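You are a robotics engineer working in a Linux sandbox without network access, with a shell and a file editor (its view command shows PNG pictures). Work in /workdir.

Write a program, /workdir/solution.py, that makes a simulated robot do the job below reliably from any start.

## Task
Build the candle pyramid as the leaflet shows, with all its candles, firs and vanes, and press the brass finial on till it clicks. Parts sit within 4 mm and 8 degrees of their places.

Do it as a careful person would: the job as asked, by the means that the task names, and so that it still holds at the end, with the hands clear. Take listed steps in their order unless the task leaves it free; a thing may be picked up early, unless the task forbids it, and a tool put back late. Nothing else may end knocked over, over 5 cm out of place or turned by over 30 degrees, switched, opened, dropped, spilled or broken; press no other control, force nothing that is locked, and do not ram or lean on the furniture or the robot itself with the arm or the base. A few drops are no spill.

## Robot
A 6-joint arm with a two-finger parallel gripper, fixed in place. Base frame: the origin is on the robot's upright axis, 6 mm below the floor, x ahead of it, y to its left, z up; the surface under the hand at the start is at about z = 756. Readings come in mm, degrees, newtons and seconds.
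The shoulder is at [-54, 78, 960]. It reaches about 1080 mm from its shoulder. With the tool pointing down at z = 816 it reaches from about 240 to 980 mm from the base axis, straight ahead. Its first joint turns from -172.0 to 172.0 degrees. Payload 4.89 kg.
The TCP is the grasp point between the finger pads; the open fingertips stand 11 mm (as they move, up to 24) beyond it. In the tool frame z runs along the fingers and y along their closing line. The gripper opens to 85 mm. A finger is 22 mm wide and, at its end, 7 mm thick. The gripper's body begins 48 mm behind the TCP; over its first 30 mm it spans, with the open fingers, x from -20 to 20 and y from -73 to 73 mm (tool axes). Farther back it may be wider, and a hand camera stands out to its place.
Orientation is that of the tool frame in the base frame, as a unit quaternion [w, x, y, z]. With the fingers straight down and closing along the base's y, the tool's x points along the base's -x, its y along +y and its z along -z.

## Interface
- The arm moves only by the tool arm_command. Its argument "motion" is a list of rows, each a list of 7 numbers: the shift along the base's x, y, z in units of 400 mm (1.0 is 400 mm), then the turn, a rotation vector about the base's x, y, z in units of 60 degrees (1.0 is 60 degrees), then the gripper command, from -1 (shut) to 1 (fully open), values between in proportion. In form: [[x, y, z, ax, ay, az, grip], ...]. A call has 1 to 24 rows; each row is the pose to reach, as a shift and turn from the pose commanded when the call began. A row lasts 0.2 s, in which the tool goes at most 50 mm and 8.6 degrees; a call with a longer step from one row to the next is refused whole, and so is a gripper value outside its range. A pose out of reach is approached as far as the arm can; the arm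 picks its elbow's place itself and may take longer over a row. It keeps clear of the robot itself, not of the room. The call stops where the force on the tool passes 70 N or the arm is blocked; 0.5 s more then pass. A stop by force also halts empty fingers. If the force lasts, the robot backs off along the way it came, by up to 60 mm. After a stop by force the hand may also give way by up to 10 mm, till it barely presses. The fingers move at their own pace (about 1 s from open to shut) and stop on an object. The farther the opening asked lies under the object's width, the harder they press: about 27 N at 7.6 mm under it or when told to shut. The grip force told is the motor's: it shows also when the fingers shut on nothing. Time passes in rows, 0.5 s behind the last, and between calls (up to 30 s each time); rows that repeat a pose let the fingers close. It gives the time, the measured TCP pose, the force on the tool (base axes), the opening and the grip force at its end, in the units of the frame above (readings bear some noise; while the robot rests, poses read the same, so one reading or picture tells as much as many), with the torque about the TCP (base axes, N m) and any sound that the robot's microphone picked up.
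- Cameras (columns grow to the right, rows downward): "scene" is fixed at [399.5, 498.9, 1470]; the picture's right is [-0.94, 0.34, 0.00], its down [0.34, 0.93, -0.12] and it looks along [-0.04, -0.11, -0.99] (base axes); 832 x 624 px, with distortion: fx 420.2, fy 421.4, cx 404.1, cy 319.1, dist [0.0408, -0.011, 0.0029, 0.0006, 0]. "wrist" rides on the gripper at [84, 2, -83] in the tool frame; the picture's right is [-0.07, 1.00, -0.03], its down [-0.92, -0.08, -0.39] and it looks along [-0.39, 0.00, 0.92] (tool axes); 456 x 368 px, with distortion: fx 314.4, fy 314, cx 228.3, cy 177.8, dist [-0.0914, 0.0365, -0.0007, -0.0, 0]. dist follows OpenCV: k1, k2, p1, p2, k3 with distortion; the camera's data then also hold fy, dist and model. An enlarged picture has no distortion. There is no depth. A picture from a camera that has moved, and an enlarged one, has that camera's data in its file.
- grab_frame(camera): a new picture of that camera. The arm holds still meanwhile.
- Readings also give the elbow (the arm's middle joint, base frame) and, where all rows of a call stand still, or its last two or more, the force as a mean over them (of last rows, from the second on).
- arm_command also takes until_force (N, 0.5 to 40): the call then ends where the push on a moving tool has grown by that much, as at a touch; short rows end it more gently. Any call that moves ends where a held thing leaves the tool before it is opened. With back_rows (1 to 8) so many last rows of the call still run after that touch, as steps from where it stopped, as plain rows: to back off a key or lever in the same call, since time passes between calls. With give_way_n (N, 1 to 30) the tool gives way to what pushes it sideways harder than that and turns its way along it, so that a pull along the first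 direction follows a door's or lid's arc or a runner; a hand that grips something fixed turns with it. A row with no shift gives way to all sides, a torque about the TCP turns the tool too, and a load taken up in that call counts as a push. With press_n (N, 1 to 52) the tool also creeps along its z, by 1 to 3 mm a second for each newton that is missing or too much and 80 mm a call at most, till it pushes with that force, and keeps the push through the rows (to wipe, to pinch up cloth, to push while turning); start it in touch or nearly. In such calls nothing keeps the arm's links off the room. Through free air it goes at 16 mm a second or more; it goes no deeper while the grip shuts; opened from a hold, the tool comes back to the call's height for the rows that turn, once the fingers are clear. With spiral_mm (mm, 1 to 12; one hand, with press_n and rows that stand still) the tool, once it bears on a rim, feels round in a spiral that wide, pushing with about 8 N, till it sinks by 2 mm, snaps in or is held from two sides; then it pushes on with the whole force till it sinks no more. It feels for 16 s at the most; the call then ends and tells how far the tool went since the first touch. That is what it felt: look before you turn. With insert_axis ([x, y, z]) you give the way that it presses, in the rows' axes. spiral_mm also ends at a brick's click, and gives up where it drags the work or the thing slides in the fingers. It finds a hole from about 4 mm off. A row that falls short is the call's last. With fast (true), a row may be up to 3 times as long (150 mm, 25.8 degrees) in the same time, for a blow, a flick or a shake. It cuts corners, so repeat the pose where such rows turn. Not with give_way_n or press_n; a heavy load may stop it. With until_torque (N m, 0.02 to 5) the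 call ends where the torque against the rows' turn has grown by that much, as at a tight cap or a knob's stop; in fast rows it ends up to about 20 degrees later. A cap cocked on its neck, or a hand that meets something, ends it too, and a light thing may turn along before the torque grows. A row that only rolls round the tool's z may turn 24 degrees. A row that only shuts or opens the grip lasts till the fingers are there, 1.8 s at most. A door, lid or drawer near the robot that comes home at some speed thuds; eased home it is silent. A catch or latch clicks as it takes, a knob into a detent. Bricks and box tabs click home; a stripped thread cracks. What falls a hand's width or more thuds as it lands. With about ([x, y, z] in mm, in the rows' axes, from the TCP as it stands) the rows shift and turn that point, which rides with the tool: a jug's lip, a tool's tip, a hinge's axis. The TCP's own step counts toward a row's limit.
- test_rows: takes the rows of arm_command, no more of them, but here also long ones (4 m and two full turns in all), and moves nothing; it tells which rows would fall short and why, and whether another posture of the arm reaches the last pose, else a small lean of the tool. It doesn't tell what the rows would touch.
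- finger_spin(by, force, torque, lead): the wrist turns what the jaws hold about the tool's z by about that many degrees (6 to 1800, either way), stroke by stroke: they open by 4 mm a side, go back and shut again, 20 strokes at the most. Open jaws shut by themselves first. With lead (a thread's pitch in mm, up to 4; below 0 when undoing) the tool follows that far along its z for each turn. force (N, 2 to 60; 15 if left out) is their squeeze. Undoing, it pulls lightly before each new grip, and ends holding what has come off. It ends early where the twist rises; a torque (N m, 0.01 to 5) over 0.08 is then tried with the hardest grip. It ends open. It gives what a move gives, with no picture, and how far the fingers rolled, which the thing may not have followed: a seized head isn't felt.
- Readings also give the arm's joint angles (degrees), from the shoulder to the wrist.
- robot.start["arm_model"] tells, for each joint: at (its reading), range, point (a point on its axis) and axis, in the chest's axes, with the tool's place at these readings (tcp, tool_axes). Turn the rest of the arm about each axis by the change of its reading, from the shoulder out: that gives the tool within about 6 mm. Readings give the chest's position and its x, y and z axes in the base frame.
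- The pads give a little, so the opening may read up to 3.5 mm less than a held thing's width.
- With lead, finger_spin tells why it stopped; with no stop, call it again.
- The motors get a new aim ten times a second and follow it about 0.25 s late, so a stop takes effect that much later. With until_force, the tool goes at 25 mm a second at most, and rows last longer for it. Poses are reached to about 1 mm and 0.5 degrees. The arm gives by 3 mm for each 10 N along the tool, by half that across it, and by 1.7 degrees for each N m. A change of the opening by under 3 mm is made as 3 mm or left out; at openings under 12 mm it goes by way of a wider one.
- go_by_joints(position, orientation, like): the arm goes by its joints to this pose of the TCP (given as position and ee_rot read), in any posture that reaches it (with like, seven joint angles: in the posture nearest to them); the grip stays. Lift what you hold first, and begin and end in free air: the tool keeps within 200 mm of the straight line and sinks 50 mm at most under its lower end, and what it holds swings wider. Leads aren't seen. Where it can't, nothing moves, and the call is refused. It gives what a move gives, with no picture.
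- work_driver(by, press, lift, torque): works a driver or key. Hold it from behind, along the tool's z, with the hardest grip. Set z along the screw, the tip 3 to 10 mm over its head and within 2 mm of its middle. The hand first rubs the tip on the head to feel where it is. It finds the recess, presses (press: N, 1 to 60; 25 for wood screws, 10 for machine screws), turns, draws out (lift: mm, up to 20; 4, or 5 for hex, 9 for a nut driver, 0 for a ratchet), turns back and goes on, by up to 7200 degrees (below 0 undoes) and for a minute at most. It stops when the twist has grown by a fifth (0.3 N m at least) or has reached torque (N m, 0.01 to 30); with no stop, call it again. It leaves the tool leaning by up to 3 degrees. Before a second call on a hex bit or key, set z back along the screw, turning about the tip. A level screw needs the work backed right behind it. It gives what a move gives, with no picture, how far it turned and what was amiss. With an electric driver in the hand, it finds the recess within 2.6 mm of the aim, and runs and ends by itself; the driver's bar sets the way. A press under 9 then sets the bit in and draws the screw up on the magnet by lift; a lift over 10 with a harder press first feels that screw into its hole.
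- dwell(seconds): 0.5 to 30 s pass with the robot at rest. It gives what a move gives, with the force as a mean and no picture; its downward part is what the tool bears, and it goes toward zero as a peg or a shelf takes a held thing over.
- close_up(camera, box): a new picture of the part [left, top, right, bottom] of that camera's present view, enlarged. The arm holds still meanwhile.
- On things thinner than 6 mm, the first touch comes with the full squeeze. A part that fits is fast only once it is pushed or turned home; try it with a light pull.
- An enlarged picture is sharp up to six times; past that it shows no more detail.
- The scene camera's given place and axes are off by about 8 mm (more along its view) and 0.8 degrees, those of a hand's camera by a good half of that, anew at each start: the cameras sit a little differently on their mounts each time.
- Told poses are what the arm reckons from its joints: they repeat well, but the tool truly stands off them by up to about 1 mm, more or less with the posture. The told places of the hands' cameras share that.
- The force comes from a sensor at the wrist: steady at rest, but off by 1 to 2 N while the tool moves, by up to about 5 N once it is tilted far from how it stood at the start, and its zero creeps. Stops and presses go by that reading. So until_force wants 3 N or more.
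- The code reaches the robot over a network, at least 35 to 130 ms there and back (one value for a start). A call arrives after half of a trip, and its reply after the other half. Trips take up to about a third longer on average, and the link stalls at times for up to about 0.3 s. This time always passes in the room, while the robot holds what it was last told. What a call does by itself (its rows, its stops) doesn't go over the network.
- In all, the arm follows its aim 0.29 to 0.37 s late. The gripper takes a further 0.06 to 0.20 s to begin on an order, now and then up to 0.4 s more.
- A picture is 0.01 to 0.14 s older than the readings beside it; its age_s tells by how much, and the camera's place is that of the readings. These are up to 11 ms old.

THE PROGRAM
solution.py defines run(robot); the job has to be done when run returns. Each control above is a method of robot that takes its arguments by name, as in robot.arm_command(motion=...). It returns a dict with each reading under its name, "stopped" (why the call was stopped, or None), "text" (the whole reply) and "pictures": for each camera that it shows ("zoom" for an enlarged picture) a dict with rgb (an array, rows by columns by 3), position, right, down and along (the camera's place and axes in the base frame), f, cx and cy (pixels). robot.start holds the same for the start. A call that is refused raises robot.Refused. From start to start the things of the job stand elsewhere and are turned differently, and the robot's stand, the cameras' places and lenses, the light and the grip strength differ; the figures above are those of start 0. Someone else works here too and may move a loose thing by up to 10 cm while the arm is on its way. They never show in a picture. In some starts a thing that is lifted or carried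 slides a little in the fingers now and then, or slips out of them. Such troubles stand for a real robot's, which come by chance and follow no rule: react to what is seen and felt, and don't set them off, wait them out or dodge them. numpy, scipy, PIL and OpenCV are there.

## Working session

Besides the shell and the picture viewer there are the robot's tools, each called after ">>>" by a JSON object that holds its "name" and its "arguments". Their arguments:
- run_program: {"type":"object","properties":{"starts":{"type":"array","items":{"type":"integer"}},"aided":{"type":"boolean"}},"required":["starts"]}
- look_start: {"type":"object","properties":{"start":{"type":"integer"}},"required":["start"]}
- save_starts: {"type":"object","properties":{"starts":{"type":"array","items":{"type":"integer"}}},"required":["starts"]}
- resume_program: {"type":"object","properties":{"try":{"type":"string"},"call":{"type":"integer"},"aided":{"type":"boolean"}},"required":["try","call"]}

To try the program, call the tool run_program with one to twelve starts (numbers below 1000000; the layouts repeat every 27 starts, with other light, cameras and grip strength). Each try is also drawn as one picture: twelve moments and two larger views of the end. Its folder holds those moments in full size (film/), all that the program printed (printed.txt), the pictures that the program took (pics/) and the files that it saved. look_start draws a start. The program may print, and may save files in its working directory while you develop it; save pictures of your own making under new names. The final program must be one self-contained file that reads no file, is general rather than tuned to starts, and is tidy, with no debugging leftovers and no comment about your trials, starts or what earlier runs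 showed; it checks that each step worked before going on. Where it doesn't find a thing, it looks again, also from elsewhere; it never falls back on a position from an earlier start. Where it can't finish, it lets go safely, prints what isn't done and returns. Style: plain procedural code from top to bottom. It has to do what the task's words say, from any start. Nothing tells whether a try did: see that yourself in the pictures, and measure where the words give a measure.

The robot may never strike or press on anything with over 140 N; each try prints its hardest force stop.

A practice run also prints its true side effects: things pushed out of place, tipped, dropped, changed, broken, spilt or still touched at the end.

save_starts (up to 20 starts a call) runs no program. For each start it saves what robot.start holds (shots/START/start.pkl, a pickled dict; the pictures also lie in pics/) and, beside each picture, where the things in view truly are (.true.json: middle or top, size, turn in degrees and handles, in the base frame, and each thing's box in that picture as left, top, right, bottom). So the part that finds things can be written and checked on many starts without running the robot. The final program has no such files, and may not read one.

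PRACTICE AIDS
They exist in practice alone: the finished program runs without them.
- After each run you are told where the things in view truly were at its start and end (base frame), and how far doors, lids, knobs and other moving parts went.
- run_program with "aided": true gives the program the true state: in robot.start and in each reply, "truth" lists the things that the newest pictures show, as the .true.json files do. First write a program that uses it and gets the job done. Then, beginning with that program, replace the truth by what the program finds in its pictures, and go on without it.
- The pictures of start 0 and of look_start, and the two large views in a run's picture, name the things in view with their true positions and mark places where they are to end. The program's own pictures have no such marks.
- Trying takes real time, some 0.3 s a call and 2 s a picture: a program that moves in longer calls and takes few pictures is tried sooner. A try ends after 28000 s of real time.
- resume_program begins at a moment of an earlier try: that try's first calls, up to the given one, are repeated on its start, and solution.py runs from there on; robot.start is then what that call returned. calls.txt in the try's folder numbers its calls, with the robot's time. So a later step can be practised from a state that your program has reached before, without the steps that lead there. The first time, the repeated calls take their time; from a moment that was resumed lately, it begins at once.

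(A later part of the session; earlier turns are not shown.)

>>> {"name": "run_program", "arguments": {"starts": [272,290,278,277,268,288,264,265,266,267,269,270]}}

```text
start 272: the program ran to its end; ended at 1358 s after 1050 calls; force stops 0; side effects: none; picture: runs/023_start272/film.png
truly, at the start (base frame, mm): red pyramid candle middle [722.0, 431.0, 796.0], turned -158.0 degrees; red pyramid candle middle [736.0, 500.0, 796.0], turned -104.0 degrees; red pyramid candle middle [739.0, 544.0, 796.0], turned -84.0 degrees; red pyramid candle middle [721.0, 591.0, 796.0], turned -150.0 degrees; white turntable middle [395.0, 493.0, 777.0], turned -162.0 degrees; green peg fir middle [624.0, 435.0, 787.0], turned 138.0 degrees; green peg fir middle [904.0, 666.0, 779.0], turned -108.0 degrees; green peg fir middle [689.0, 403.0, 779.0], turned 174.0 degrees; pyramid shaft middle [831.0, 560.0, 828.0], turned -167.0 degrees; turned pillar middle [807.0, 507.0, 822.0], turned -131.0 degrees; turned pillar middle [802.0, 450.0, 822.0], turned -71.0 degrees; pyramid crossbar middle [850.0, 712.0, 767.0], turned -126.0 degrees; vane hub middle [558.0, 489.0, 769.0], turned -48.0 degrees; pyramid vane middle [277.0, 487.0, 774.0], turned 175.0 degrees; pyramid vane middle [281.0, 534.0, 775.0], turned 176.0 degrees; pyramid vane middle [285.0, 581.0, 775.0], turned 176.0 degrees
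truly, at the end (base frame, mm): red pyramid candle middle [441.0, 589.0, 813.0], turned -145.0 degrees; red pyramid candle middle [625.0, 665.0, 813.0], turned -112.0 degrees; red pyramid candle middle [618.0, 575.0, 813.0], turned -25.0 degrees; red pyramid candle middle [449.0, 679.0, 813.0], turned -122.0 degrees; white turntable middle [534.0, 627.0, 797.0], turned -125.0 degrees; green peg fir middle [520.0, 657.0, 808.0], turned 78.0 degrees; green peg fir middle [515.0, 600.0, 808.0], turned 128.0 degrees; turned pillar middle [597.0, 622.0, 825.0], turned -95.0 degrees; turned pillar middle [470.0, 632.0, 825.0], turned -62.0 degrees; pyramid crossbar middle [534.0, 627.0, 878.0], turned 175.0 degrees; vane hub middle [534.0, 627.0, 912.0], turned -64.0 degrees; pyramid vane middle [569.0, 680.0, 918.0], turned 56.0 degrees; pyramid vane middle [498.0, 575.0, 919.0], turned -124.0 degrees; pyramid vane middle [597.0, 623.0, 919.0], turned -4.0 degrees; pyramid vane middle [506.0, 685.0, 918.0], turned 116.0 degrees; pyramid vane middle [561.0, 570.0, 919.0], turned -64.0 degrees
The pyramid is built.

start 290: the program ran to its end; ended at 1551 s after 1084 calls; force stops 1, the hardest at 70 N; side effects: none; picture: runs/023_start290/film.png
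truly, at the start (base frame, mm): red pyramid candle middle [687.0, 270.0, 793.0], turned 98.0 degrees; red pyramid candle middle [667.0, 312.0, 793.0], turned 1.0 degrees; red pyramid candle middle [704.0, 355.0, 793.0], turned 170.0 degrees; red pyramid candle middle [708.0, 420.0, 793.0], turned -150.0 degrees; white turntable middle [411.0, 333.0, 775.0], turned 37.0 degrees; green peg fir middle [763.0, 195.0, 777.0], turned -9.0 degrees; green peg fir middle [579.0, 235.0, 777.0], turned 32.0 degrees; green peg fir middle [557.0, 343.0, 785.0], turned -162.0 degrees; pyramid shaft middle [748.0, 311.0, 826.0], turned 125.0 degrees; turned pillar middle [731.0, 246.0, 819.0], turned 141.0 degrees; turned pillar middle [777.0, 366.0, 819.0], turned 1.0 degrees; pyramid crossbar middle [816.0, 502.0, 765.0], turned -153.0 degrees; vane hub middle [477.0, 258.0, 765.0], turned -44.0 degrees; pyramid vane middle [152.0, 332.0, 758.0], turned 126.0 degrees; pyramid vane middle [254.0, 398.0, 772.0], turned 169.0 degrees; pyramid vane middle [263.0, 444.0, 772.0], turned 169.0 degrees
truly, at the end (base frame, mm): red pyramid candle middle [607.0, 487.0, 810.0], turned 145.0 degrees; red pyramid candle middle [435.0, 521.0, 810.0], turned 34.0 degrees; red pyramid candle middle [418.0, 433.0, 810.0], turned -169.0 degrees; red pyramid candle middle [590.0, 400.0, 810.0], turned -151.0 degrees; white turntable middle [513.0, 460.0, 794.0], turned -10.0 degrees; green peg fir middle [492.0, 435.0, 805.0], turned -46.0 degrees; green peg fir middle [501.0, 490.0, 805.0], turned 98.0 degrees; green peg fir middle [544.0, 454.0, 805.0], turned -173.0 degrees; turned pillar middle [451.0, 472.0, 822.0], turned 168.0 degrees; turned pillar middle [575.0, 448.0, 822.0],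 turned 23.0 degrees; pyramid crossbar middle [513.0, 460.0, 874.0], turned 169.0 degrees; vane hub middle [513.0, 460.0, 908.0], turned -74.0 degrees; pyramid vane middle [557.0, 506.0, 915.0], turned 46.0 degrees; pyramid vane middle [574.0, 445.0, 915.0], turned -14.0 degrees; pyramid vane middle [496.0, 521.0, 915.0], turned 106.0 degrees; pyramid vane middle [470.0, 415.0, 915.0], turned -134.0 degrees
Setback: a finial slipped out of the fingers.
Setback: a finial is not where it was.
The pyramid is built.

start 278: the program ran to its end; ended at 1476 s after 1050 calls; force stops 0; side effects: none; picture: runs/023_start278/film.png
truly, at the start (base frame, mm): red pyramid candle middle [731.0, 203.0, 796.0], turned 59.0 degrees; red pyramid candle middle [741.0, 246.0, 796.0], turned -13.0 degrees; red pyramid candle middle [752.0, 289.0, 796.0], turned -84.0 degrees; red pyramid candle middle [781.0, 313.0, 796.0], turned 166.0 degrees; white turntable middle [406.0, 307.0, 777.0], turned 58.0 degrees; green peg fir middle [628.0, 190.0, 787.0], turned 55.0 degrees; green peg fir middle [849.0, 253.0, 787.0], turned -70.0 degrees; green peg fir middle [643.0, 283.0, 787.0], turned -27.0 degrees; pyramid shaft middle [788.0, 233.0, 829.0], turned -151.0 degrees; turned pillar middle [774.0, 202.0, 822.0], turned -168.0 degrees; turned pillar middle [797.0, 291.0, 822.0], turned -26.0 degrees; pyramid crossbar middle [874.0, 439.0, 767.0], turned -156.0 degrees; vane hub middle [520.0, 253.0, 769.0], turned -39.0 degrees; pyramid vane middle [215.0, 261.0, 761.0], turned 143.0 degrees; pyramid vane middle [299.0, 352.0, 775.0], turned 166.0 degrees; pyramid vane middle [310.0, 397.0, 775.0], turned 166.0 degrees
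truly, at the end (base frame, mm): red pyramid candle middle [658.0, 427.0, 813.0], turned 97.0 degrees; red pyramid candle middle [465.0, 380.0, 813.0], turned 51.0 degrees; red pyramid candle middle [487.0, 468.0, 813.0], turned -58.0 degrees; red pyramid candle middle [637.0, 339.0, 813.0], turned 53.0 degrees; white turntable middle [562.0, 403.0, 797.0], turned 105.0 degrees; green peg fir middle [553.0, 435.0, 808.0], turned 18.0 degrees; green peg fir middle [539.0, 380.0, 808.0], turned -35.0 degrees; turned pillar middle [500.0, 419.0, 825.0], turned -149.0 degrees; turned pillar middle [624.0, 389.0, 825.0], turned -22.0 degrees; pyramid crossbar middle [562.0, 404.0, 878.0], turned 167.0 degrees; vane hub middle [563.0, 403.0, 912.0], turned -13.0 degrees; pyramid vane middle [501.0, 417.0, 919.0], turned 167.0 degrees; pyramid vane middle [520.0, 357.0, 919.0], turned -133.0 degrees; pyramid vane middle [625.0, 389.0, 918.0], turned -13.0 degrees; pyramid vane middle [582.0, 343.0, 918.0], turned -73.0 degrees; pyramid vane middle [606.0, 450.0, 919.0], turned 47.0 degrees
The pyramid is built.

start 277: the program ran to its end; ended at 1216 s after 954 calls; force stops 0; side effects: none; picture: runs/023_start277/film.png
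truly, at the start (base frame, mm): red pyramid candle middle [628.0, 480.0, 799.0], turned -129.0 degrees; red pyramid candle middle [592.0, 558.0, 799.0], turned -68.0 degrees; red pyramid candle middle [640.0, 578.0, 799.0], turned -62.0 degrees; red pyramid candle middle [596.0, 641.0, 799.0], turned 113.0 degrees; white turntable middle [294.0, 473.0, 780.0], turned -13.0 degrees; green peg fir middle [719.0, 632.0, 790.0], turned 131.0 degrees; green peg fir middle [514.0, 490.0, 790.0], turned -87.0 degrees; green peg fir middle [757.0, 456.0, 783.0], turned -32.0 degrees; pyramid shaft middle [662.0, 615.0, 832.0], turned 53.0 degrees; turned pillar middle [688.0, 559.0, 825.0], turned 94.0 degrees; turned pillar middle [669.0, 479.0, 825.0], turned -43.0 degrees; pyramid crossbar middle [689.0, 728.0, 770.0], turned 62.0 degrees; vane hub middle [431.0, 473.0, 772.0], turned -177.0 degrees; pyramid vane middle [160.0, 507.0, 778.0], turned 179.0 degrees; pyramid vane middle [161.0, 554.0, 778.0], turned 179.0 degrees; pyramid vane middle [161.0, 601.0, 778.0], turned 179.0 degrees
truly, at the end (base frame, mm): red pyramid candle middle [495.0, 617.0, 816.0], turned -102.0 degrees; red pyramid candle middle [318.0, 620.0, 816.0], turned -47.0 degrees; red pyramid candle middle [319.0, 710.0, 816.0], turned -31.0 degrees; red pyramid candle middle [496.0, 707.0, 816.0], turned 120.0 degrees; white turntable middle [407.0, 663.0, 800.0], turned 0.0 degrees; green peg fir middle [391.0, 635.0, 811.0], turned -109.0 degrees; turned pillar middle [471.0, 663.0, 829.0], turned 107.0 degrees; turned pillar middle [343.0, 664.0, 829.0], turned -19.0 degrees; pyramid crossbar middle [408.0, 663.0, 881.0], turned -1.0 degrees; vane hub middle [408.0, 663.0, 915.0],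 turned -178.0 degrees; pyramid vane middle [378.0, 607.0, 922.0], turned -118.0 degrees; pyramid vane middle [344.0, 661.0, 922.0], turned -178.0 degrees; pyramid vane middle [441.0, 609.0, 922.0], turned -58.0 degrees; pyramid vane middle [437.0, 720.0, 922.0], turned 62.0 degrees; pyramid vane middle [471.0, 666.0, 922.0], turned 2.0 degrees; pyramid vane middle [374.0, 717.0, 922.0], turned 122.0 degrees
The pyramid is built.

start 268: the program ran to its end; ended at 1356 s after 1029 calls; force stops 0; side effects: none; picture: runs/023_start268/film.png
truly, at the start (base frame, mm): red pyramid candle middle [686.0, 518.0, 794.0], turned 123.0 degrees; red pyramid candle middle [687.0, 562.0, 794.0], turned -87.0 degrees; red pyramid candle middle [688.0, 607.0, 794.0], turned 144.0 degrees; red pyramid candle middle [690.0, 651.0, 794.0], turned 82.0 degrees; white turntable middle [344.0, 522.0, 775.0], turned -63.0 degrees; green peg fir middle [660.0, 589.0, 785.0], turned -149.0 degrees; green peg fir middle [616.0, 451.0, 778.0], turned 174.0 degrees; green peg fir middle [598.0, 572.0, 785.0], turned 17.0 degrees; pyramid shaft middle [780.0, 612.0, 827.0], turned -164.0 degrees; turned pillar middle [758.0, 573.0, 820.0], turned -129.0 degrees; turned pillar middle [757.0, 516.0, 820.0], turned -160.0 degrees; pyramid crossbar middle [768.0, 725.0, 765.0], turned -61.0 degrees; vane hub middle [533.0, 520.0, 767.0], turned -161.0 degrees; pyramid vane middle [227.0, 527.0, 773.0], turned 178.0 degrees; pyramid vane middle [229.0, 574.0, 773.0], turned 178.0 degrees; pyramid vane middle [230.0, 622.0, 773.0], turned 178.0 degrees
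truly, at the end (base frame, mm): red pyramid candle middle [565.0, 633.0, 811.0], turned 115.0 degrees; red pyramid candle middle [387.0, 638.0, 811.0], turned -38.0 degrees; red pyramid candle middle [568.0, 723.0, 811.0], turned 144.0 degrees; red pyramid candle middle [390.0, 729.0, 811.0], turned 102.0 degrees; white turntable middle [478.0, 681.0, 795.0], turned -122.0 degrees; green peg fir middle [511.0, 680.0, 806.0], turned -147.0 degrees; green peg fir middle [461.0, 653.0, 806.0], turned -176.0 degrees; turned pillar middle [542.0, 678.0, 824.0], turned -119.0 degrees; turned pillar middle [413.0, 683.0, 824.0], turned -130.0 degrees; pyramid crossbar middle [478.0, 681.0, 877.0], turned -2.0 degrees; vane hub middle [478.0, 681.0, 911.0], turned -119.0 degrees; pyramid vane middle [542.0, 683.0, 918.0], turned 1.0 degrees; pyramid vane middle [445.0, 735.0, 918.0], turned 121.0 degrees; pyramid vane middle [508.0, 737.0, 918.0], turned 61.0 degrees; pyramid vane middle [447.0, 625.0, 917.0], turned -118.0 degrees; pyramid vane middle [511.0, 626.0, 917.0], turned -58.0 degrees
Setback: a finial is not where it was.
The pyramid is built.

start 288: the program ran to its end; ended at 1300 s after 977 calls; force stops 0; side effects: none; picture: runs/023_start288/film.png
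truly, at the start (base frame, mm): red pyramid candle middle [800.0, 217.0, 787.0], turned 4.0 degrees; red pyramid candle middle [833.0, 279.0, 787.0], turned -178.0 degrees; red pyramid candle middle [844.0, 324.0, 787.0], turned 74.0 degrees; red pyramid candle middle [838.0, 386.0, 787.0], turned 180.0 degrees; white turntable middle [489.0, 322.0, 767.0], turned 61.0 degrees; green peg fir middle [681.0, 203.0, 769.0], turned -68.0 degrees; green peg fir middle [643.0, 324.0, 777.0], turned -44.0 degrees; green peg fir middle [690.0, 275.0, 777.0], turned 130.0 degrees; pyramid shaft middle [932.0, 351.0, 821.0], turned 25.0 degrees; turned pillar middle [908.0, 273.0, 815.0], turned -15.0 degrees; turned pillar middle [893.0, 215.0, 815.0], turned -100.0 degrees; pyramid crossbar middle [971.0, 443.0, 756.0], turned 100.0 degrees; vane hub middle [607.0, 272.0, 758.0], turned 160.0 degrees; pyramid vane middle [352.0, 349.0, 764.0], turned 166.0 degrees; pyramid vane middle [365.0, 398.0, 764.0], turned 166.0 degrees; pyramid vane middle [377.0, 446.0, 764.0], turned 165.0 degrees
truly, at the end (base frame, mm): red pyramid candle middle [724.0, 379.0, 805.0], turned 12.0 degrees; red pyramid candle middle [567.0, 519.0, 805.0], turned -158.0 degrees; red pyramid candle middle [543.0, 426.0, 805.0], turned 79.0 degrees; red pyramid candle middle [748.0, 472.0, 805.0], turned -174.0 degrees; white turntable middle [645.0, 449.0, 788.0], turned 106.0 degrees; green peg fir middle [621.0, 424.0, 799.0], turned -96.0 degrees; green peg fir middle [636.0, 482.0, 799.0], turned 20.0 degrees; turned pillar middle [711.0, 432.0, 818.0], turned -1.0 degrees; turned pillar middle [580.0, 466.0, 818.0], turned -96.0 degrees; pyramid crossbar middle [646.0, 449.0, 874.0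], turned -14.0 degrees; vane hub middle [646.0, 449.0, 909.0], turned 170.0 degrees; pyramid vane middle [669.0, 386.0, 917.0], turned -70.0 degrees; pyramid vane middle [712.0, 438.0, 917.0], turned -10.0 degrees; pyramid vane middle [579.0, 461.0, 917.0], turned 170.0 degrees; pyramid vane middle [602.0, 398.0, 917.0], turned -130.0 degrees; pyramid vane middle [623.0, 513.0, 917.0], turned 110.0 degrees
The pyramid is built.

start 264: the program ran to its end; ended at 1266 s after 956 calls; force stops 0; side effects: none; picture: runs/023_start264/film.png
truly, at the start (base frame, mm): red pyramid candle middle [551.0, 587.0, 797.0], turned 125.0 degrees; red pyramid candle middle [530.0, 652.0, 797.0], turned -141.0 degrees; red pyramid candle middle [505.0, 694.0, 797.0], turned -170.0 degrees; red pyramid candle middle [520.0, 741.0, 797.0], turned 112.0 degrees; white turntable middle [241.0, 576.0, 778.0], turned -142.0 degrees; green peg fir middle [364.0, 529.0, 780.0], turned 23.0 degrees; green peg fir middle [506.0, 545.0, 780.0], turned 6.0 degrees; green peg fir middle [579.0, 616.0, 788.0], turned 40.0 degrees; pyramid shaft middle [626.0, 616.0, 829.0], turned 65.0 degrees; turned pillar middle [599.0, 673.0, 823.0], turned -117.0 degrees; turned pillar middle [592.0, 729.0, 823.0], turned 7.0 degrees; pyramid crossbar middle [583.0, 903.0, 766.0], turned 105.0 degrees; vane hub middle [338.0, 608.0, 769.0], turned 125.0 degrees; pyramid vane middle [81.0, 549.0, 775.0], turned -173.0 degrees; pyramid vane middle [76.0, 596.0, 775.0], turned -173.0 degrees; pyramid vane middle [70.0, 643.0, 775.0], turned -173.0 degrees
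truly, at the end (base frame, mm): red pyramid candle middle [389.0, 794.0, 814.0], turned 137.0 degrees; red pyramid candle middle [212.0, 773.0, 814.0], turned -148.0 degrees; red pyramid candle middle [399.0, 703.0, 814.0], turned -161.0 degrees; red pyramid candle middle [223.0, 682.0, 814.0], turned 132.0 degrees; white turntable middle [306.0, 738.0, 798.0], turned -113.0 degrees; green peg fir middle [286.0, 764.0, 809.0], turned 76.0 degrees; green peg fir middle [294.0, 708.0, 809.0], turned 99.0 degrees; turned pillar middle [369.0, 746.0, 826.0], turned -103.0 degrees; turned pillar middle [242.0, 730.0, 826.0], turned 24.0 degrees; pyramid crossbar middle [306.0, 739.0, 879.0], turned 7.0 degrees; vane hub middle [306.0, 738.0, 913.0], turned 126.0 degrees; pyramid vane middle [243.0, 732.0, 920.0], turned -174.0 degrees; pyramid vane middle [269.0, 790.0, 920.0], turned 126.0 degrees; pyramid vane middle [369.0, 745.0, 920.0], turned 6.0 degrees; pyramid vane middle [280.0, 680.0, 920.0], turned -114.0 degrees; pyramid vane middle [332.0, 796.0, 920.0], turned 66.0 degrees
The pyramid is built.

start 265: the program ran to its end; ended at 1230 s after 967 calls; force stops 0; side effects: none; picture: runs/023_start265/film.png
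truly, at the start (base frame, mm): red pyramid candle middle [583.0, 507.0, 785.0], turned -173.0 degrees; red pyramid candle middle [563.0, 598.0, 785.0], turned -37.0 degrees; red pyramid candle middle [552.0, 627.0, 785.0], turned 153.0 degrees; red pyramid candle middle [556.0, 690.0, 785.0], turned 29.0 degrees; white turntable middle [284.0, 482.0, 765.0], turned 100.0 degrees; green peg fir middle [457.0, 586.0, 776.0], turned 92.0 degrees; green peg fir middle [561.0, 473.0, 768.0], turned 19.0 degrees; green peg fir middle [741.0, 527.0, 768.0], turned 23.0 degrees; pyramid shaft middle [671.0, 518.0, 818.0], turned -129.0 degrees; turned pillar middle [658.0, 602.0, 812.0], turned 8.0 degrees; turned pillar middle [650.0, 660.0, 812.0], turned 8.0 degrees; pyramid crossbar middle [659.0, 798.0, 755.0], turned 39.0 degrees; vane hub middle [464.0, 472.0, 757.0], turned -62.0 degrees; pyramid vane middle [108.0, 420.0, 750.0], turned 125.0 degrees; pyramid vane middle [120.0, 512.0, 763.0], turned -172.0 degrees; pyramid vane middle [113.0, 560.0, 763.0], turned -172.0 degrees
truly, at the end (base frame, mm): red pyramid candle middle [270.0, 604.0, 802.0], turned -149.0 degrees; red pyramid candle middle [257.0, 697.0, 802.0], turned -71.0 degrees; red pyramid candle middle [451.0, 629.0, 802.0], turned 159.0 degrees; red pyramid candle middle [438.0, 722.0, 802.0], turned 33.0 degrees; white turntable middle [355.0, 663.0, 786.0], turned 130.0 degrees; green peg fir middle [388.0, 669.0, 797.0], turned 4.0 degrees; green peg fir middle [343.0, 631.0, 797.0], turned -47.0 degrees; turned pillar middle [288.0, 654.0, 815.0], turned 43.0 degrees; turned pillar middle [420.0, 672.0, 815.0], turned 10.0 degrees; pyramid crossbar middle [354.0, 663.0, 870.0], turned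 8.0 degrees; vane hub middle [355.0, 663.0, 905.0], turned -50.0 degrees; pyramid vane middle [333.0, 601.0, 912.0], turned -110.0 degrees; pyramid vane middle [420.0, 674.0, 912.0], turned 10.0 degrees; pyramid vane middle [291.0, 652.0, 912.0], turned -170.0 degrees; pyramid vane middle [313.0, 714.0, 912.0], turned 130.0 degrees; pyramid vane middle [397.0, 613.0, 912.0], turned -50.0 degrees
The pyramid is built.

start 266: the program ran to its end; ended at 1634 s after 928 calls; force stops 0; side effects: none; picture: runs/023_start266/film.png
truly, at the start (base frame, mm): red pyramid candle middle [568.0, 488.0, 790.0], turned 171.0 degrees; red pyramid candle middle [567.0, 532.0, 790.0], turned 126.0 degrees; red pyramid candle middle [565.0, 576.0, 790.0], turned 99.0 degrees; red pyramid candle middle [564.0, 620.0, 790.0], turned -11.0 degrees; white turntable middle [228.0, 452.0, 771.0], turned 168.0 degrees; green peg fir middle [589.0, 457.0, 781.0], turned 105.0 degrees; green peg fir middle [516.0, 414.0, 774.0], turned 3.0 degrees; green peg fir middle [436.0, 488.0, 781.0], turned 62.0 degrees; pyramid shaft middle [620.0, 481.0, 823.0], turned -94.0 degrees; turned pillar middle [637.0, 546.0, 816.0], turned 2.0 degrees; turned pillar middle [635.0, 603.0, 816.0], turned -65.0 degrees; pyramid crossbar middle [663.0, 747.0, 761.0], turned -77.0 degrees; vane hub middle [339.0, 440.0, 763.0], turned -163.0 degrees; pyramid vane middle [114.0, 467.0, 769.0], turned -178.0 degrees; pyramid vane middle [113.0, 514.0, 769.0], turned -178.0 degrees; pyramid vane middle [111.0, 561.0, 769.0], turned -178.0 degrees
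truly, at the end (base frame, mm): red pyramid candle middle [442.0, 593.0, 807.0], turned -175.0 degrees; red pyramid candle middle [263.0, 677.0, 807.0], turned 119.0 degrees; red pyramid candle middle [439.0, 683.0, 807.0], turned 101.0 degrees; red pyramid candle middle [266.0, 587.0, 807.0], turned 0.0 degrees; white turntable middle [352.0, 635.0, 791.0], turned 122.0 degrees; green peg fir middle [335.0, 662.0, 802.0], turned 150.0 degrees; green peg fir middle [337.0, 606.0, 802.0], turned 22.0 degrees; green peg fir middle [385.0, 636.0, 802.0], turned 47.0 degrees; pyramid shaft middle [352.0, 635.0, 857.0], turned -80.0 degrees; turned pillar middle [288.0, 633.0, 819.0], turned 33.0 degrees; turned pillar middle [416.0, 637.0, 819.0], turned -65.0 degrees; pyramid crossbar middle [353.0, 635.0, 872.0], turned -178.0 degrees; vane hub middle [352.0, 636.0, 906.0], turned -177.0 degrees; pyramid vane middle [415.0, 640.0, 914.0], turned 3.0 degrees; pyramid vane middle [317.0, 689.0, 910.0], turned 123.0 degrees; pyramid vane middle [323.0, 580.0, 914.0], turned -116.0 degrees
Setback: a vane is not where it was.
Setback: the vane can't be taken where it is.
Setback: the vane can't be taken where it is.
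Setback: the vane can't be taken where it is.
Setback: the vane can't be taken where it is.
Setback: the vane can't be taken where it is.
Setback: the vane can't be taken where it is.
Not done: vane, finial.

start 267: the program ran to its end; ended at 1189 s after 956 calls; force stops 0; side effects: none; picture: runs/023_start267/film.png
truly, at the start (base frame, mm): red pyramid candle middle [818.0, 250.0, 801.0], turned 127.0 degrees; red pyramid candle middle [829.0, 294.0, 801.0], turned 62.0 degrees; red pyramid candle middle [839.0, 339.0, 801.0], turned 117.0 degrees; red pyramid candle middle [823.0, 378.0, 801.0], turned -130.0 degrees; white turntable middle [500.0, 311.0, 781.0], turned 5.0 degrees; green peg fir middle [873.0, 353.0, 792.0], turned 146.0 degrees; green peg fir middle [490.0, 439.0, 792.0], turned -70.0 degrees; green peg fir middle [710.0, 314.0, 792.0], turned 40.0 degrees; pyramid shaft middle [915.0, 347.0, 834.0], turned 163.0 degrees; turned pillar middle [902.0, 290.0, 828.0], turned -13.0 degrees; turned pillar middle [889.0, 209.0, 828.0], turned 119.0 degrees; pyramid crossbar middle [965.0, 443.0, 771.0], turned -36.0 degrees; vane hub middle [619.0, 298.0, 773.0], turned -179.0 degrees; pyramid vane middle [358.0, 350.0, 779.0], turned 167.0 degrees; pyramid vane middle [369.0, 397.0, 779.0], turned 167.0 degrees; pyramid vane middle [380.0, 444.0, 779.0], turned 167.0 degrees
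truly, at the end (base frame, mm): red pyramid candle middle [541.0, 429.0, 818.0], turned 129.0 degrees; red pyramid candle middle [562.0, 520.0, 818.0], turned 61.0 degrees; red pyramid candle middle [720.0, 389.0, 818.0], turned 166.0 degrees; white turntable middle [641.0, 454.0, 802.0], turned -12.0 degrees; green peg fir middle [631.0, 487.0, 813.0], turned -110.0 degrees; green peg fir middle [674.0, 447.0, 813.0], turned -82.0 degrees; green peg fir middle [619.0, 430.0, 813.0], turned 57.0 degrees; pyramid shaft middle [642.0, 454.0, 870.0], turned 158.0 degrees; turned pillar middle [706.0, 440.0, 831.0], turned -10.0 degrees; turned pillar middle [576.0, 469.0, 831.0], turned 144.0 degrees; pyramid crossbar middle [641.0, 454.0, 885.0], turned -13.0 degrees; vane hub middle [642.0, 454.0, 920.0], turned 168.0 degrees; pyramid vane middle [597.0, 406.0, 928.0], turned -132.0 degrees; pyramid vane middle [706.0, 440.0, 928.0], turned -12.0 degrees; pyramid vane middle [662.0, 392.0, 928.0], turned -72.0 degrees; pyramid vane middle [686.0, 503.0, 928.0], turned 48.0 degrees
The pyramid is built.

start 269: the program ran to its end; ended at 1430 s after 1024 calls; force stops 0; side effects: none; picture: runs/023_start269/film.png
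truly, at the start (base frame, mm): red pyramid candle middle [675.0, 336.0, 795.0], turned 12.0 degrees; red pyramid candle middle [687.0, 403.0, 795.0], turned -103.0 degrees; red pyramid candle middle [675.0, 458.0, 795.0], turned 24.0 degrees; red pyramid candle middle [705.0, 489.0, 795.0], turned 19.0 degrees; white turntable middle [358.0, 419.0, 776.0], turned -155.0 degrees; green peg fir middle [462.0, 436.0, 786.0], turned -157.0 degrees; green peg fir middle [721.0, 285.0, 778.0], turned 15.0 degrees; green peg fir middle [450.0, 376.0, 786.0], turned 175.0 degrees; pyramid shaft middle [766.0, 334.0, 827.0], turned 41.0 degrees; turned pillar middle [758.0, 400.0, 821.0], turned 92.0 degrees; turned pillar middle [770.0, 455.0, 821.0], turned -156.0 degrees; pyramid crossbar middle [858.0, 504.0, 758.0], turned 81.0 degrees; vane hub middle [514.0, 335.0, 765.0], turned 164.0 degrees; pyramid vane middle [232.0, 450.0, 773.0], turned 168.0 degrees; pyramid vane middle [242.0, 495.0, 773.0], turned 168.0 degrees; pyramid vane middle [252.0, 541.0, 773.0], turned 168.0 degrees
truly, at the end (base frame, mm): red pyramid candle middle [408.0, 529.0, 812.0], turned 48.0 degrees; red pyramid candle middle [580.0, 493.0, 812.0], turned -90.0 degrees; red pyramid candle middle [599.0, 581.0, 812.0], turned 27.0 degrees; red pyramid candle middle [427.0, 617.0, 812.0], turned 40.0 degrees; white turntable middle [503.0, 555.0, 796.0], turned -132.0 degrees; green peg fir middle [493.0, 586.0, 806.0], turned -96.0 degrees; green peg fir middle [535.0, 548.0, 806.0], turned -60.0 degrees; green peg fir middle [482.0, 531.0, 806.0], turned -166.0 degrees; pyramid shaft middle [504.0, 555.0, 862.0], turned 45.0 degrees; turned pillar middle [441.0, 569.0, 824.0],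 turned 118.0 degrees; turned pillar middle [566.0, 541.0, 824.0], turned -143.0 degrees; pyramid crossbar middle [504.0, 555.0, 876.0], turned -12.0 degrees; vane hub middle [504.0, 555.0, 910.0], turned 106.0 degrees; pyramid vane middle [459.0, 510.0, 917.0], turned -134.0 degrees; pyramid vane middle [565.0, 539.0, 917.0], turned -14.0 degrees; pyramid vane middle [487.0, 616.0, 917.0], turned 106.0 degrees
Setback: the vane sits too badly in the fingers to be placed.
The pyramid is built.

start 270: the program ran to its end; ended at 1723 s after 1018 calls; force stops 0; side effects: none; picture: runs/023_start270/film.png
truly, at the start (base frame, mm): red pyramid candle middle [730.0, 247.0, 799.0], turned -13.0 degrees; red pyramid candle middle [740.0, 290.0, 799.0], turned 77.0 degrees; red pyramid candle middle [750.0, 333.0, 799.0], turned 96.0 degrees; red pyramid candle middle [759.0, 377.0, 799.0], turned 151.0 degrees; white turntable middle [416.0, 277.0, 780.0], turned -106.0 degrees; green peg fir middle [723.0, 352.0, 790.0], turned -69.0 degrees; green peg fir middle [778.0, 179.0, 782.0], turned -173.0 degrees; green peg fir middle [890.0, 264.0, 782.0], turned -114.0 degrees; pyramid shaft middle [799.0, 232.0, 831.0], turned 144.0 degrees; turned pillar middle [811.0, 287.0, 825.0], turned -13.0 degrees; turned pillar middle [804.0, 360.0, 825.0], turned -84.0 degrees; pyramid crossbar middle [837.0, 463.0, 770.0], turned 85.0 degrees; vane hub middle [535.0, 257.0, 771.0], turned 120.0 degrees; pyramid vane middle [284.0, 342.0, 777.0], turned 167.0 degrees; pyramid vane middle [294.0, 388.0, 777.0], turned 167.0 degrees; pyramid vane middle [305.0, 434.0, 777.0], turned 167.0 degrees
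truly, at the end (base frame, mm): red pyramid candle middle [634.0, 382.0, 816.0], turned -8.0 degrees; red pyramid candle middle [461.0, 420.0, 816.0], turned 80.0 degrees; red pyramid candle middle [654.0, 470.0, 816.0], turned 133.0 degrees; red pyramid candle middle [481.0, 508.0, 816.0], turned 167.0 degrees; white turntable middle [558.0, 445.0, 800.0], turned -132.0 degrees; green peg fir middle [548.0, 476.0, 811.0], turned 55.0 degrees; green peg fir middle [536.0, 421.0, 810.0], turned -126.0 degrees; turned pillar middle [495.0, 459.0, 828.0], turned 8.0 degrees; turned pillar middle [620.0, 431.0, 828.0], turned -69.0 degrees; pyramid crossbar middle [558.0, 445.0, 881.0], turned -13.0 degrees; vane hub middle [558.0, 446.0, 914.0], turned 105.0 degrees; pyramid vane middle [574.0, 385.0, 922.0], turned -75.0 degrees; pyramid vane middle [541.0, 508.0, 921.0], turned 105.0 degrees; pyramid vane middle [602.0, 491.0, 921.0], turned 45.0 degrees; pyramid vane middle [513.0, 401.0, 922.0], turned -134.0 degrees; pyramid vane middle [619.0, 430.0, 922.0], turned -15.0 degrees
Setback: the vane can't be taken where it is.
Setback: the vane can't be taken where it is.
Setback: the vane can't be taken where it is.
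Setback: the vane can't be taken where it is.
Setback: the vane sits too badly in the fingers to be placed.
The pyramid is built.
```

```bash
cd /workdir && cp solution.py cache/solution_023.py && cat dev/fn.sh dev/sum.sh && cat dev/hooks.py && ls runs/023_start266 | head -30 && grep -n "Setback\|^#\|^==" runs/023_start266/log.txt | tail -40
```

```text
L () 
{ 
    grep -v "  mv" runs/$1*/log.txt | awk -F'[c\\]]' -v a=$2 -v b=$3 '$2>=a && $2<=b' | cut -c1-${4:-170} | sed 's/^\[[0-9]*|[0-9]*|/[/'
}
M(){ cat runs/$1*/log.txt | awk -F"[c\\\\]]" -v a=$2 -v b=$3 "\$2>=a && \$2<=b" | cut -c1-${4:-190} | sed "s/^\[[0-9]*|[0-9]*|/[/"; }; export OMP_NUM_THREADS=1
#!/bin/bash
# sum.sh RUN -> one line per event worth noting
for r in /workdir/runs/$1*; do echo "== ${r##*/}"; python3 - "$r/log.txt" <<'P'
import sys,re
out=[]
for l in open(sys.argv[1]):
    m=re.match(r'\[(\d+)\|(\d+)\|c(\d+)\] (.*)',l.rstrip())
    if not m: continue
    t,rt,c,x=m.groups()
    if x.startswith('PRINT'): out.append(f"\n  c{c} {x[6:]}")
    elif x.startswith('plan push'): out.append(f"c{c}:PUSH({x[10:18]})")
    elif x.startswith('plan'):
        k=x.split()[1]; co=re.search(r'cost (\d+).*lean (\d+) seat (\w+)',x); out.append(k[:3]+('R' if co[3]=='None' else '')+(f"[{co[1]}/{co[2]}]" if int(co[1])>33 else ''))
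    elif 'SLID' in x: out.append(x.split()[0]+'SLID')
    elif x.endswith('stuck'): out.append('x')
    elif ' search ' in x: out.append('search')
    elif x.startswith('seated'):
        v=[float(a) for a in re.search(r'\[(.*?)\]',x)[1].split()]; ti=float(re.search(r'tilt ([\d.]+)',x)[1])
        if sum(a*a for a in v)>1.5**2 or ti>3.5: out.append(f"c{c}off{v}t{ti}")
    elif 'stopped' in x and 'until_force' not in x: out.append(f"c{c}STOP")
print(' '.join(out),f"t{t}/{rt}")
P
done


import pickle, time, os
np.set_printoptions(suppress=True, linewidth=200, precision=2)
DEV = dict(n=0, t0=time.time(), t=0, calls=0)
def log(*a):
    with open('log.txt', 'a') as f: print(f"[{DEV['t']:.0f}|{time.time()-DEV['t0']:.0f}|c{DEV['calls']}]", *a, file=f)
_print = print
def print(*a, **k):
    _print(*a, **k)
    if not k: log('PRINT', *a)
class Counting:
    def __init__(s, r): s.r = r; s.Refused = r.Refused; s.start = r.start
    def __getattr__(s, n):
        def f(**k):
            DEV['calls'] += 1; return getattr(s.r, n)(**k)
        return f
def log_reply(r, o, aim, touching):
    DEV['t'] = r['time']
    extra = {k: v for k, v in r.items() if k not in ('time','position','ee_rot','force','torque','grip_width','grasp_force','joint angles','elbow','chest position','chest axes','text','pictures','stopped','mean force','truth') and not k.startswith('joints allow') and 'as much as was asked' not in str(v)}
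    if o or extra or r['stopped'] or touching and S['held']:
        log('  mv', o or '', np.array(r['position']), 'e', (S['tool'] - aim)[:3, 3].round(1), 'F', S['force'], 'T', r['torque'], 'w', r['grip_width'], (r['stopped'] or '')[:60], str(extra)[:400] if extra else '')
def slim(v): return {k: v[k] for k in ('rgb','f','centre','eye','tool','width','distance','hand') if k in v}
def bare(t): return {k: v for k, v in t.items() if k not in ('shape', 'view')}
def dump(tag, **k):
    DEV['n'] += 1; os.makedirs('d', exist_ok=True)
    pickle.dump(dict(k, tag=tag, scale=S['scale'], ground=S['ground'], things=[bare(t) for t in S['things']]), open(f"d/{DEV['n']:03d}.pkl", 'wb')); return f"#{DEV['n']}"
def delta(a, b, R=np.eye(3)):
    return f"d{(middle_of(b)-middle_of(a))@R} r{(turn_between(a['pose'], b['pose'])@R).round(1)} s{b['support']:.2f}"+(f" g{b['gain']:.2f}" if 'gain' in b else '')
def log_fit(t, f, views):
    if len(views) == 1 and views[0]['f'] < 340 and f['support'] > .3 and not t['built']: return
    log(dump('fit', views=[slim(v) for v in views], before=bare(t), found=bare(f)), 'fit', t['kind'], len(views), delta(t, f), f"m{f['merit']:.2f} n{f['shown']:.0f} tilt{angle_between(f['pose'][:3,2],Z):.1f} z{(f['pose'][2,3]-S['ground'][2,3])/S['scale']:.1f}")
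def log_hold(t, firm, slid, f, views):
    R = S['tool'][:3, :3]
    log(dump('hold', views=[slim(v) for v in views], before=bare(t), found=bare(f)), 'hold', delta(t, firm, R), '| slid', delta(t, slid, R), '' if f['pose'] is firm['pose'] else 'SLID '+delta(t, f, R))
def log_pic(t, tag):
    v = snap([t['pose'][:3, 3] if t['pose'][2, 2] > 0 else carry(t['pose'], 2*t['shape']['middle'])], {'crossbar': 90, 'hub': 45, 'turntable': 60}.get(t['kind'], 22))
    log(dump(tag, views=[slim(v)], found=bare(t), before=bare(t)), tag)
def log_search(kind, views):
    log(dump('search', views=[slim(v) for v in views]), 'search', kind, [(carry(inv(S['ground']), middle_of(t)).round(), round(float(t['merit']), 2)) for t in loose(kind)])
def log_plan(t, c):
    if 'way' in c: return log('plan push', t['kind'], f"gain {c['gain']:.0f} length {c['length']} lean {angle_between(c['start'][:3,2],-Z):.0f}", c['way'] @ S['ground'][:3, :3])
    c = dict(c, grasp=c['taken'], width=c['widths'][1]); T = t['pose'] @ c['grasp']
    log('plan', t['kind'], carry(inv(S['ground']), middle_of(t)).round(), f"cost {c['cost']:.0f} w {c['width']:.1f} lean {angle_between(T[:3,2],-Z):.0f} seat {c.get('seat')} tip", carry(c['grasp'], Z*fingertip(c['width'])).round(1))
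def log_state(kind):
    st = {k: v for k, v in S.items() if k not in ('robot', 'shapes', 'things', 'base', 'lost')}
    os.makedirs('st', exist_ok=True)
    pickle.dump(dict(st, things=[bare(t) for t in S['things']], lost=[bare(t) for t in S['lost']]), open(f"st/{DEV['calls']}.pkl", 'wb')); log('=====', kind)
def resumed(robot):
    S['robot'] = Counting(robot)
    if robot.start['time'] < 1: return False
    path = open('/workdir/dev/resume.txt').read().strip(); S.update(pickle.load(open(path, 'rb'))); make_shapes(S['scale'])
    DEV['calls'] = int(os.path.basename(path)[:-4])
    for t in S['things'] + S['lost']: t['shape'] = S['shapes'][t['kind']]
    S['base'] = S['things'][0]; note(robot.start); S.setdefault('aim', S['tool']); return True
calls.txt
d
film
film.png
log.txt
pics
printed.txt
solution.py
st
391:[949|1298|c657] PRINT Setback: a vane is not where it was.
536:[1383|1956|c884] PRINT Setback: the vane can't be taken where it is.
539:[1440|2039|c892] PRINT Setback: the vane can't be taken where it is.
542:[1493|2096|c900] PRINT Setback: the vane can't be taken where it is.
545:[1509|2131|c908] PRINT Setback: the vane can't be taken where it is.
548:[1559|2204|c916] PRINT Setback: the vane can't be taken where it is.
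551:[1609|2274|c924] PRINT Setback: the vane can't be taken where it is.
```

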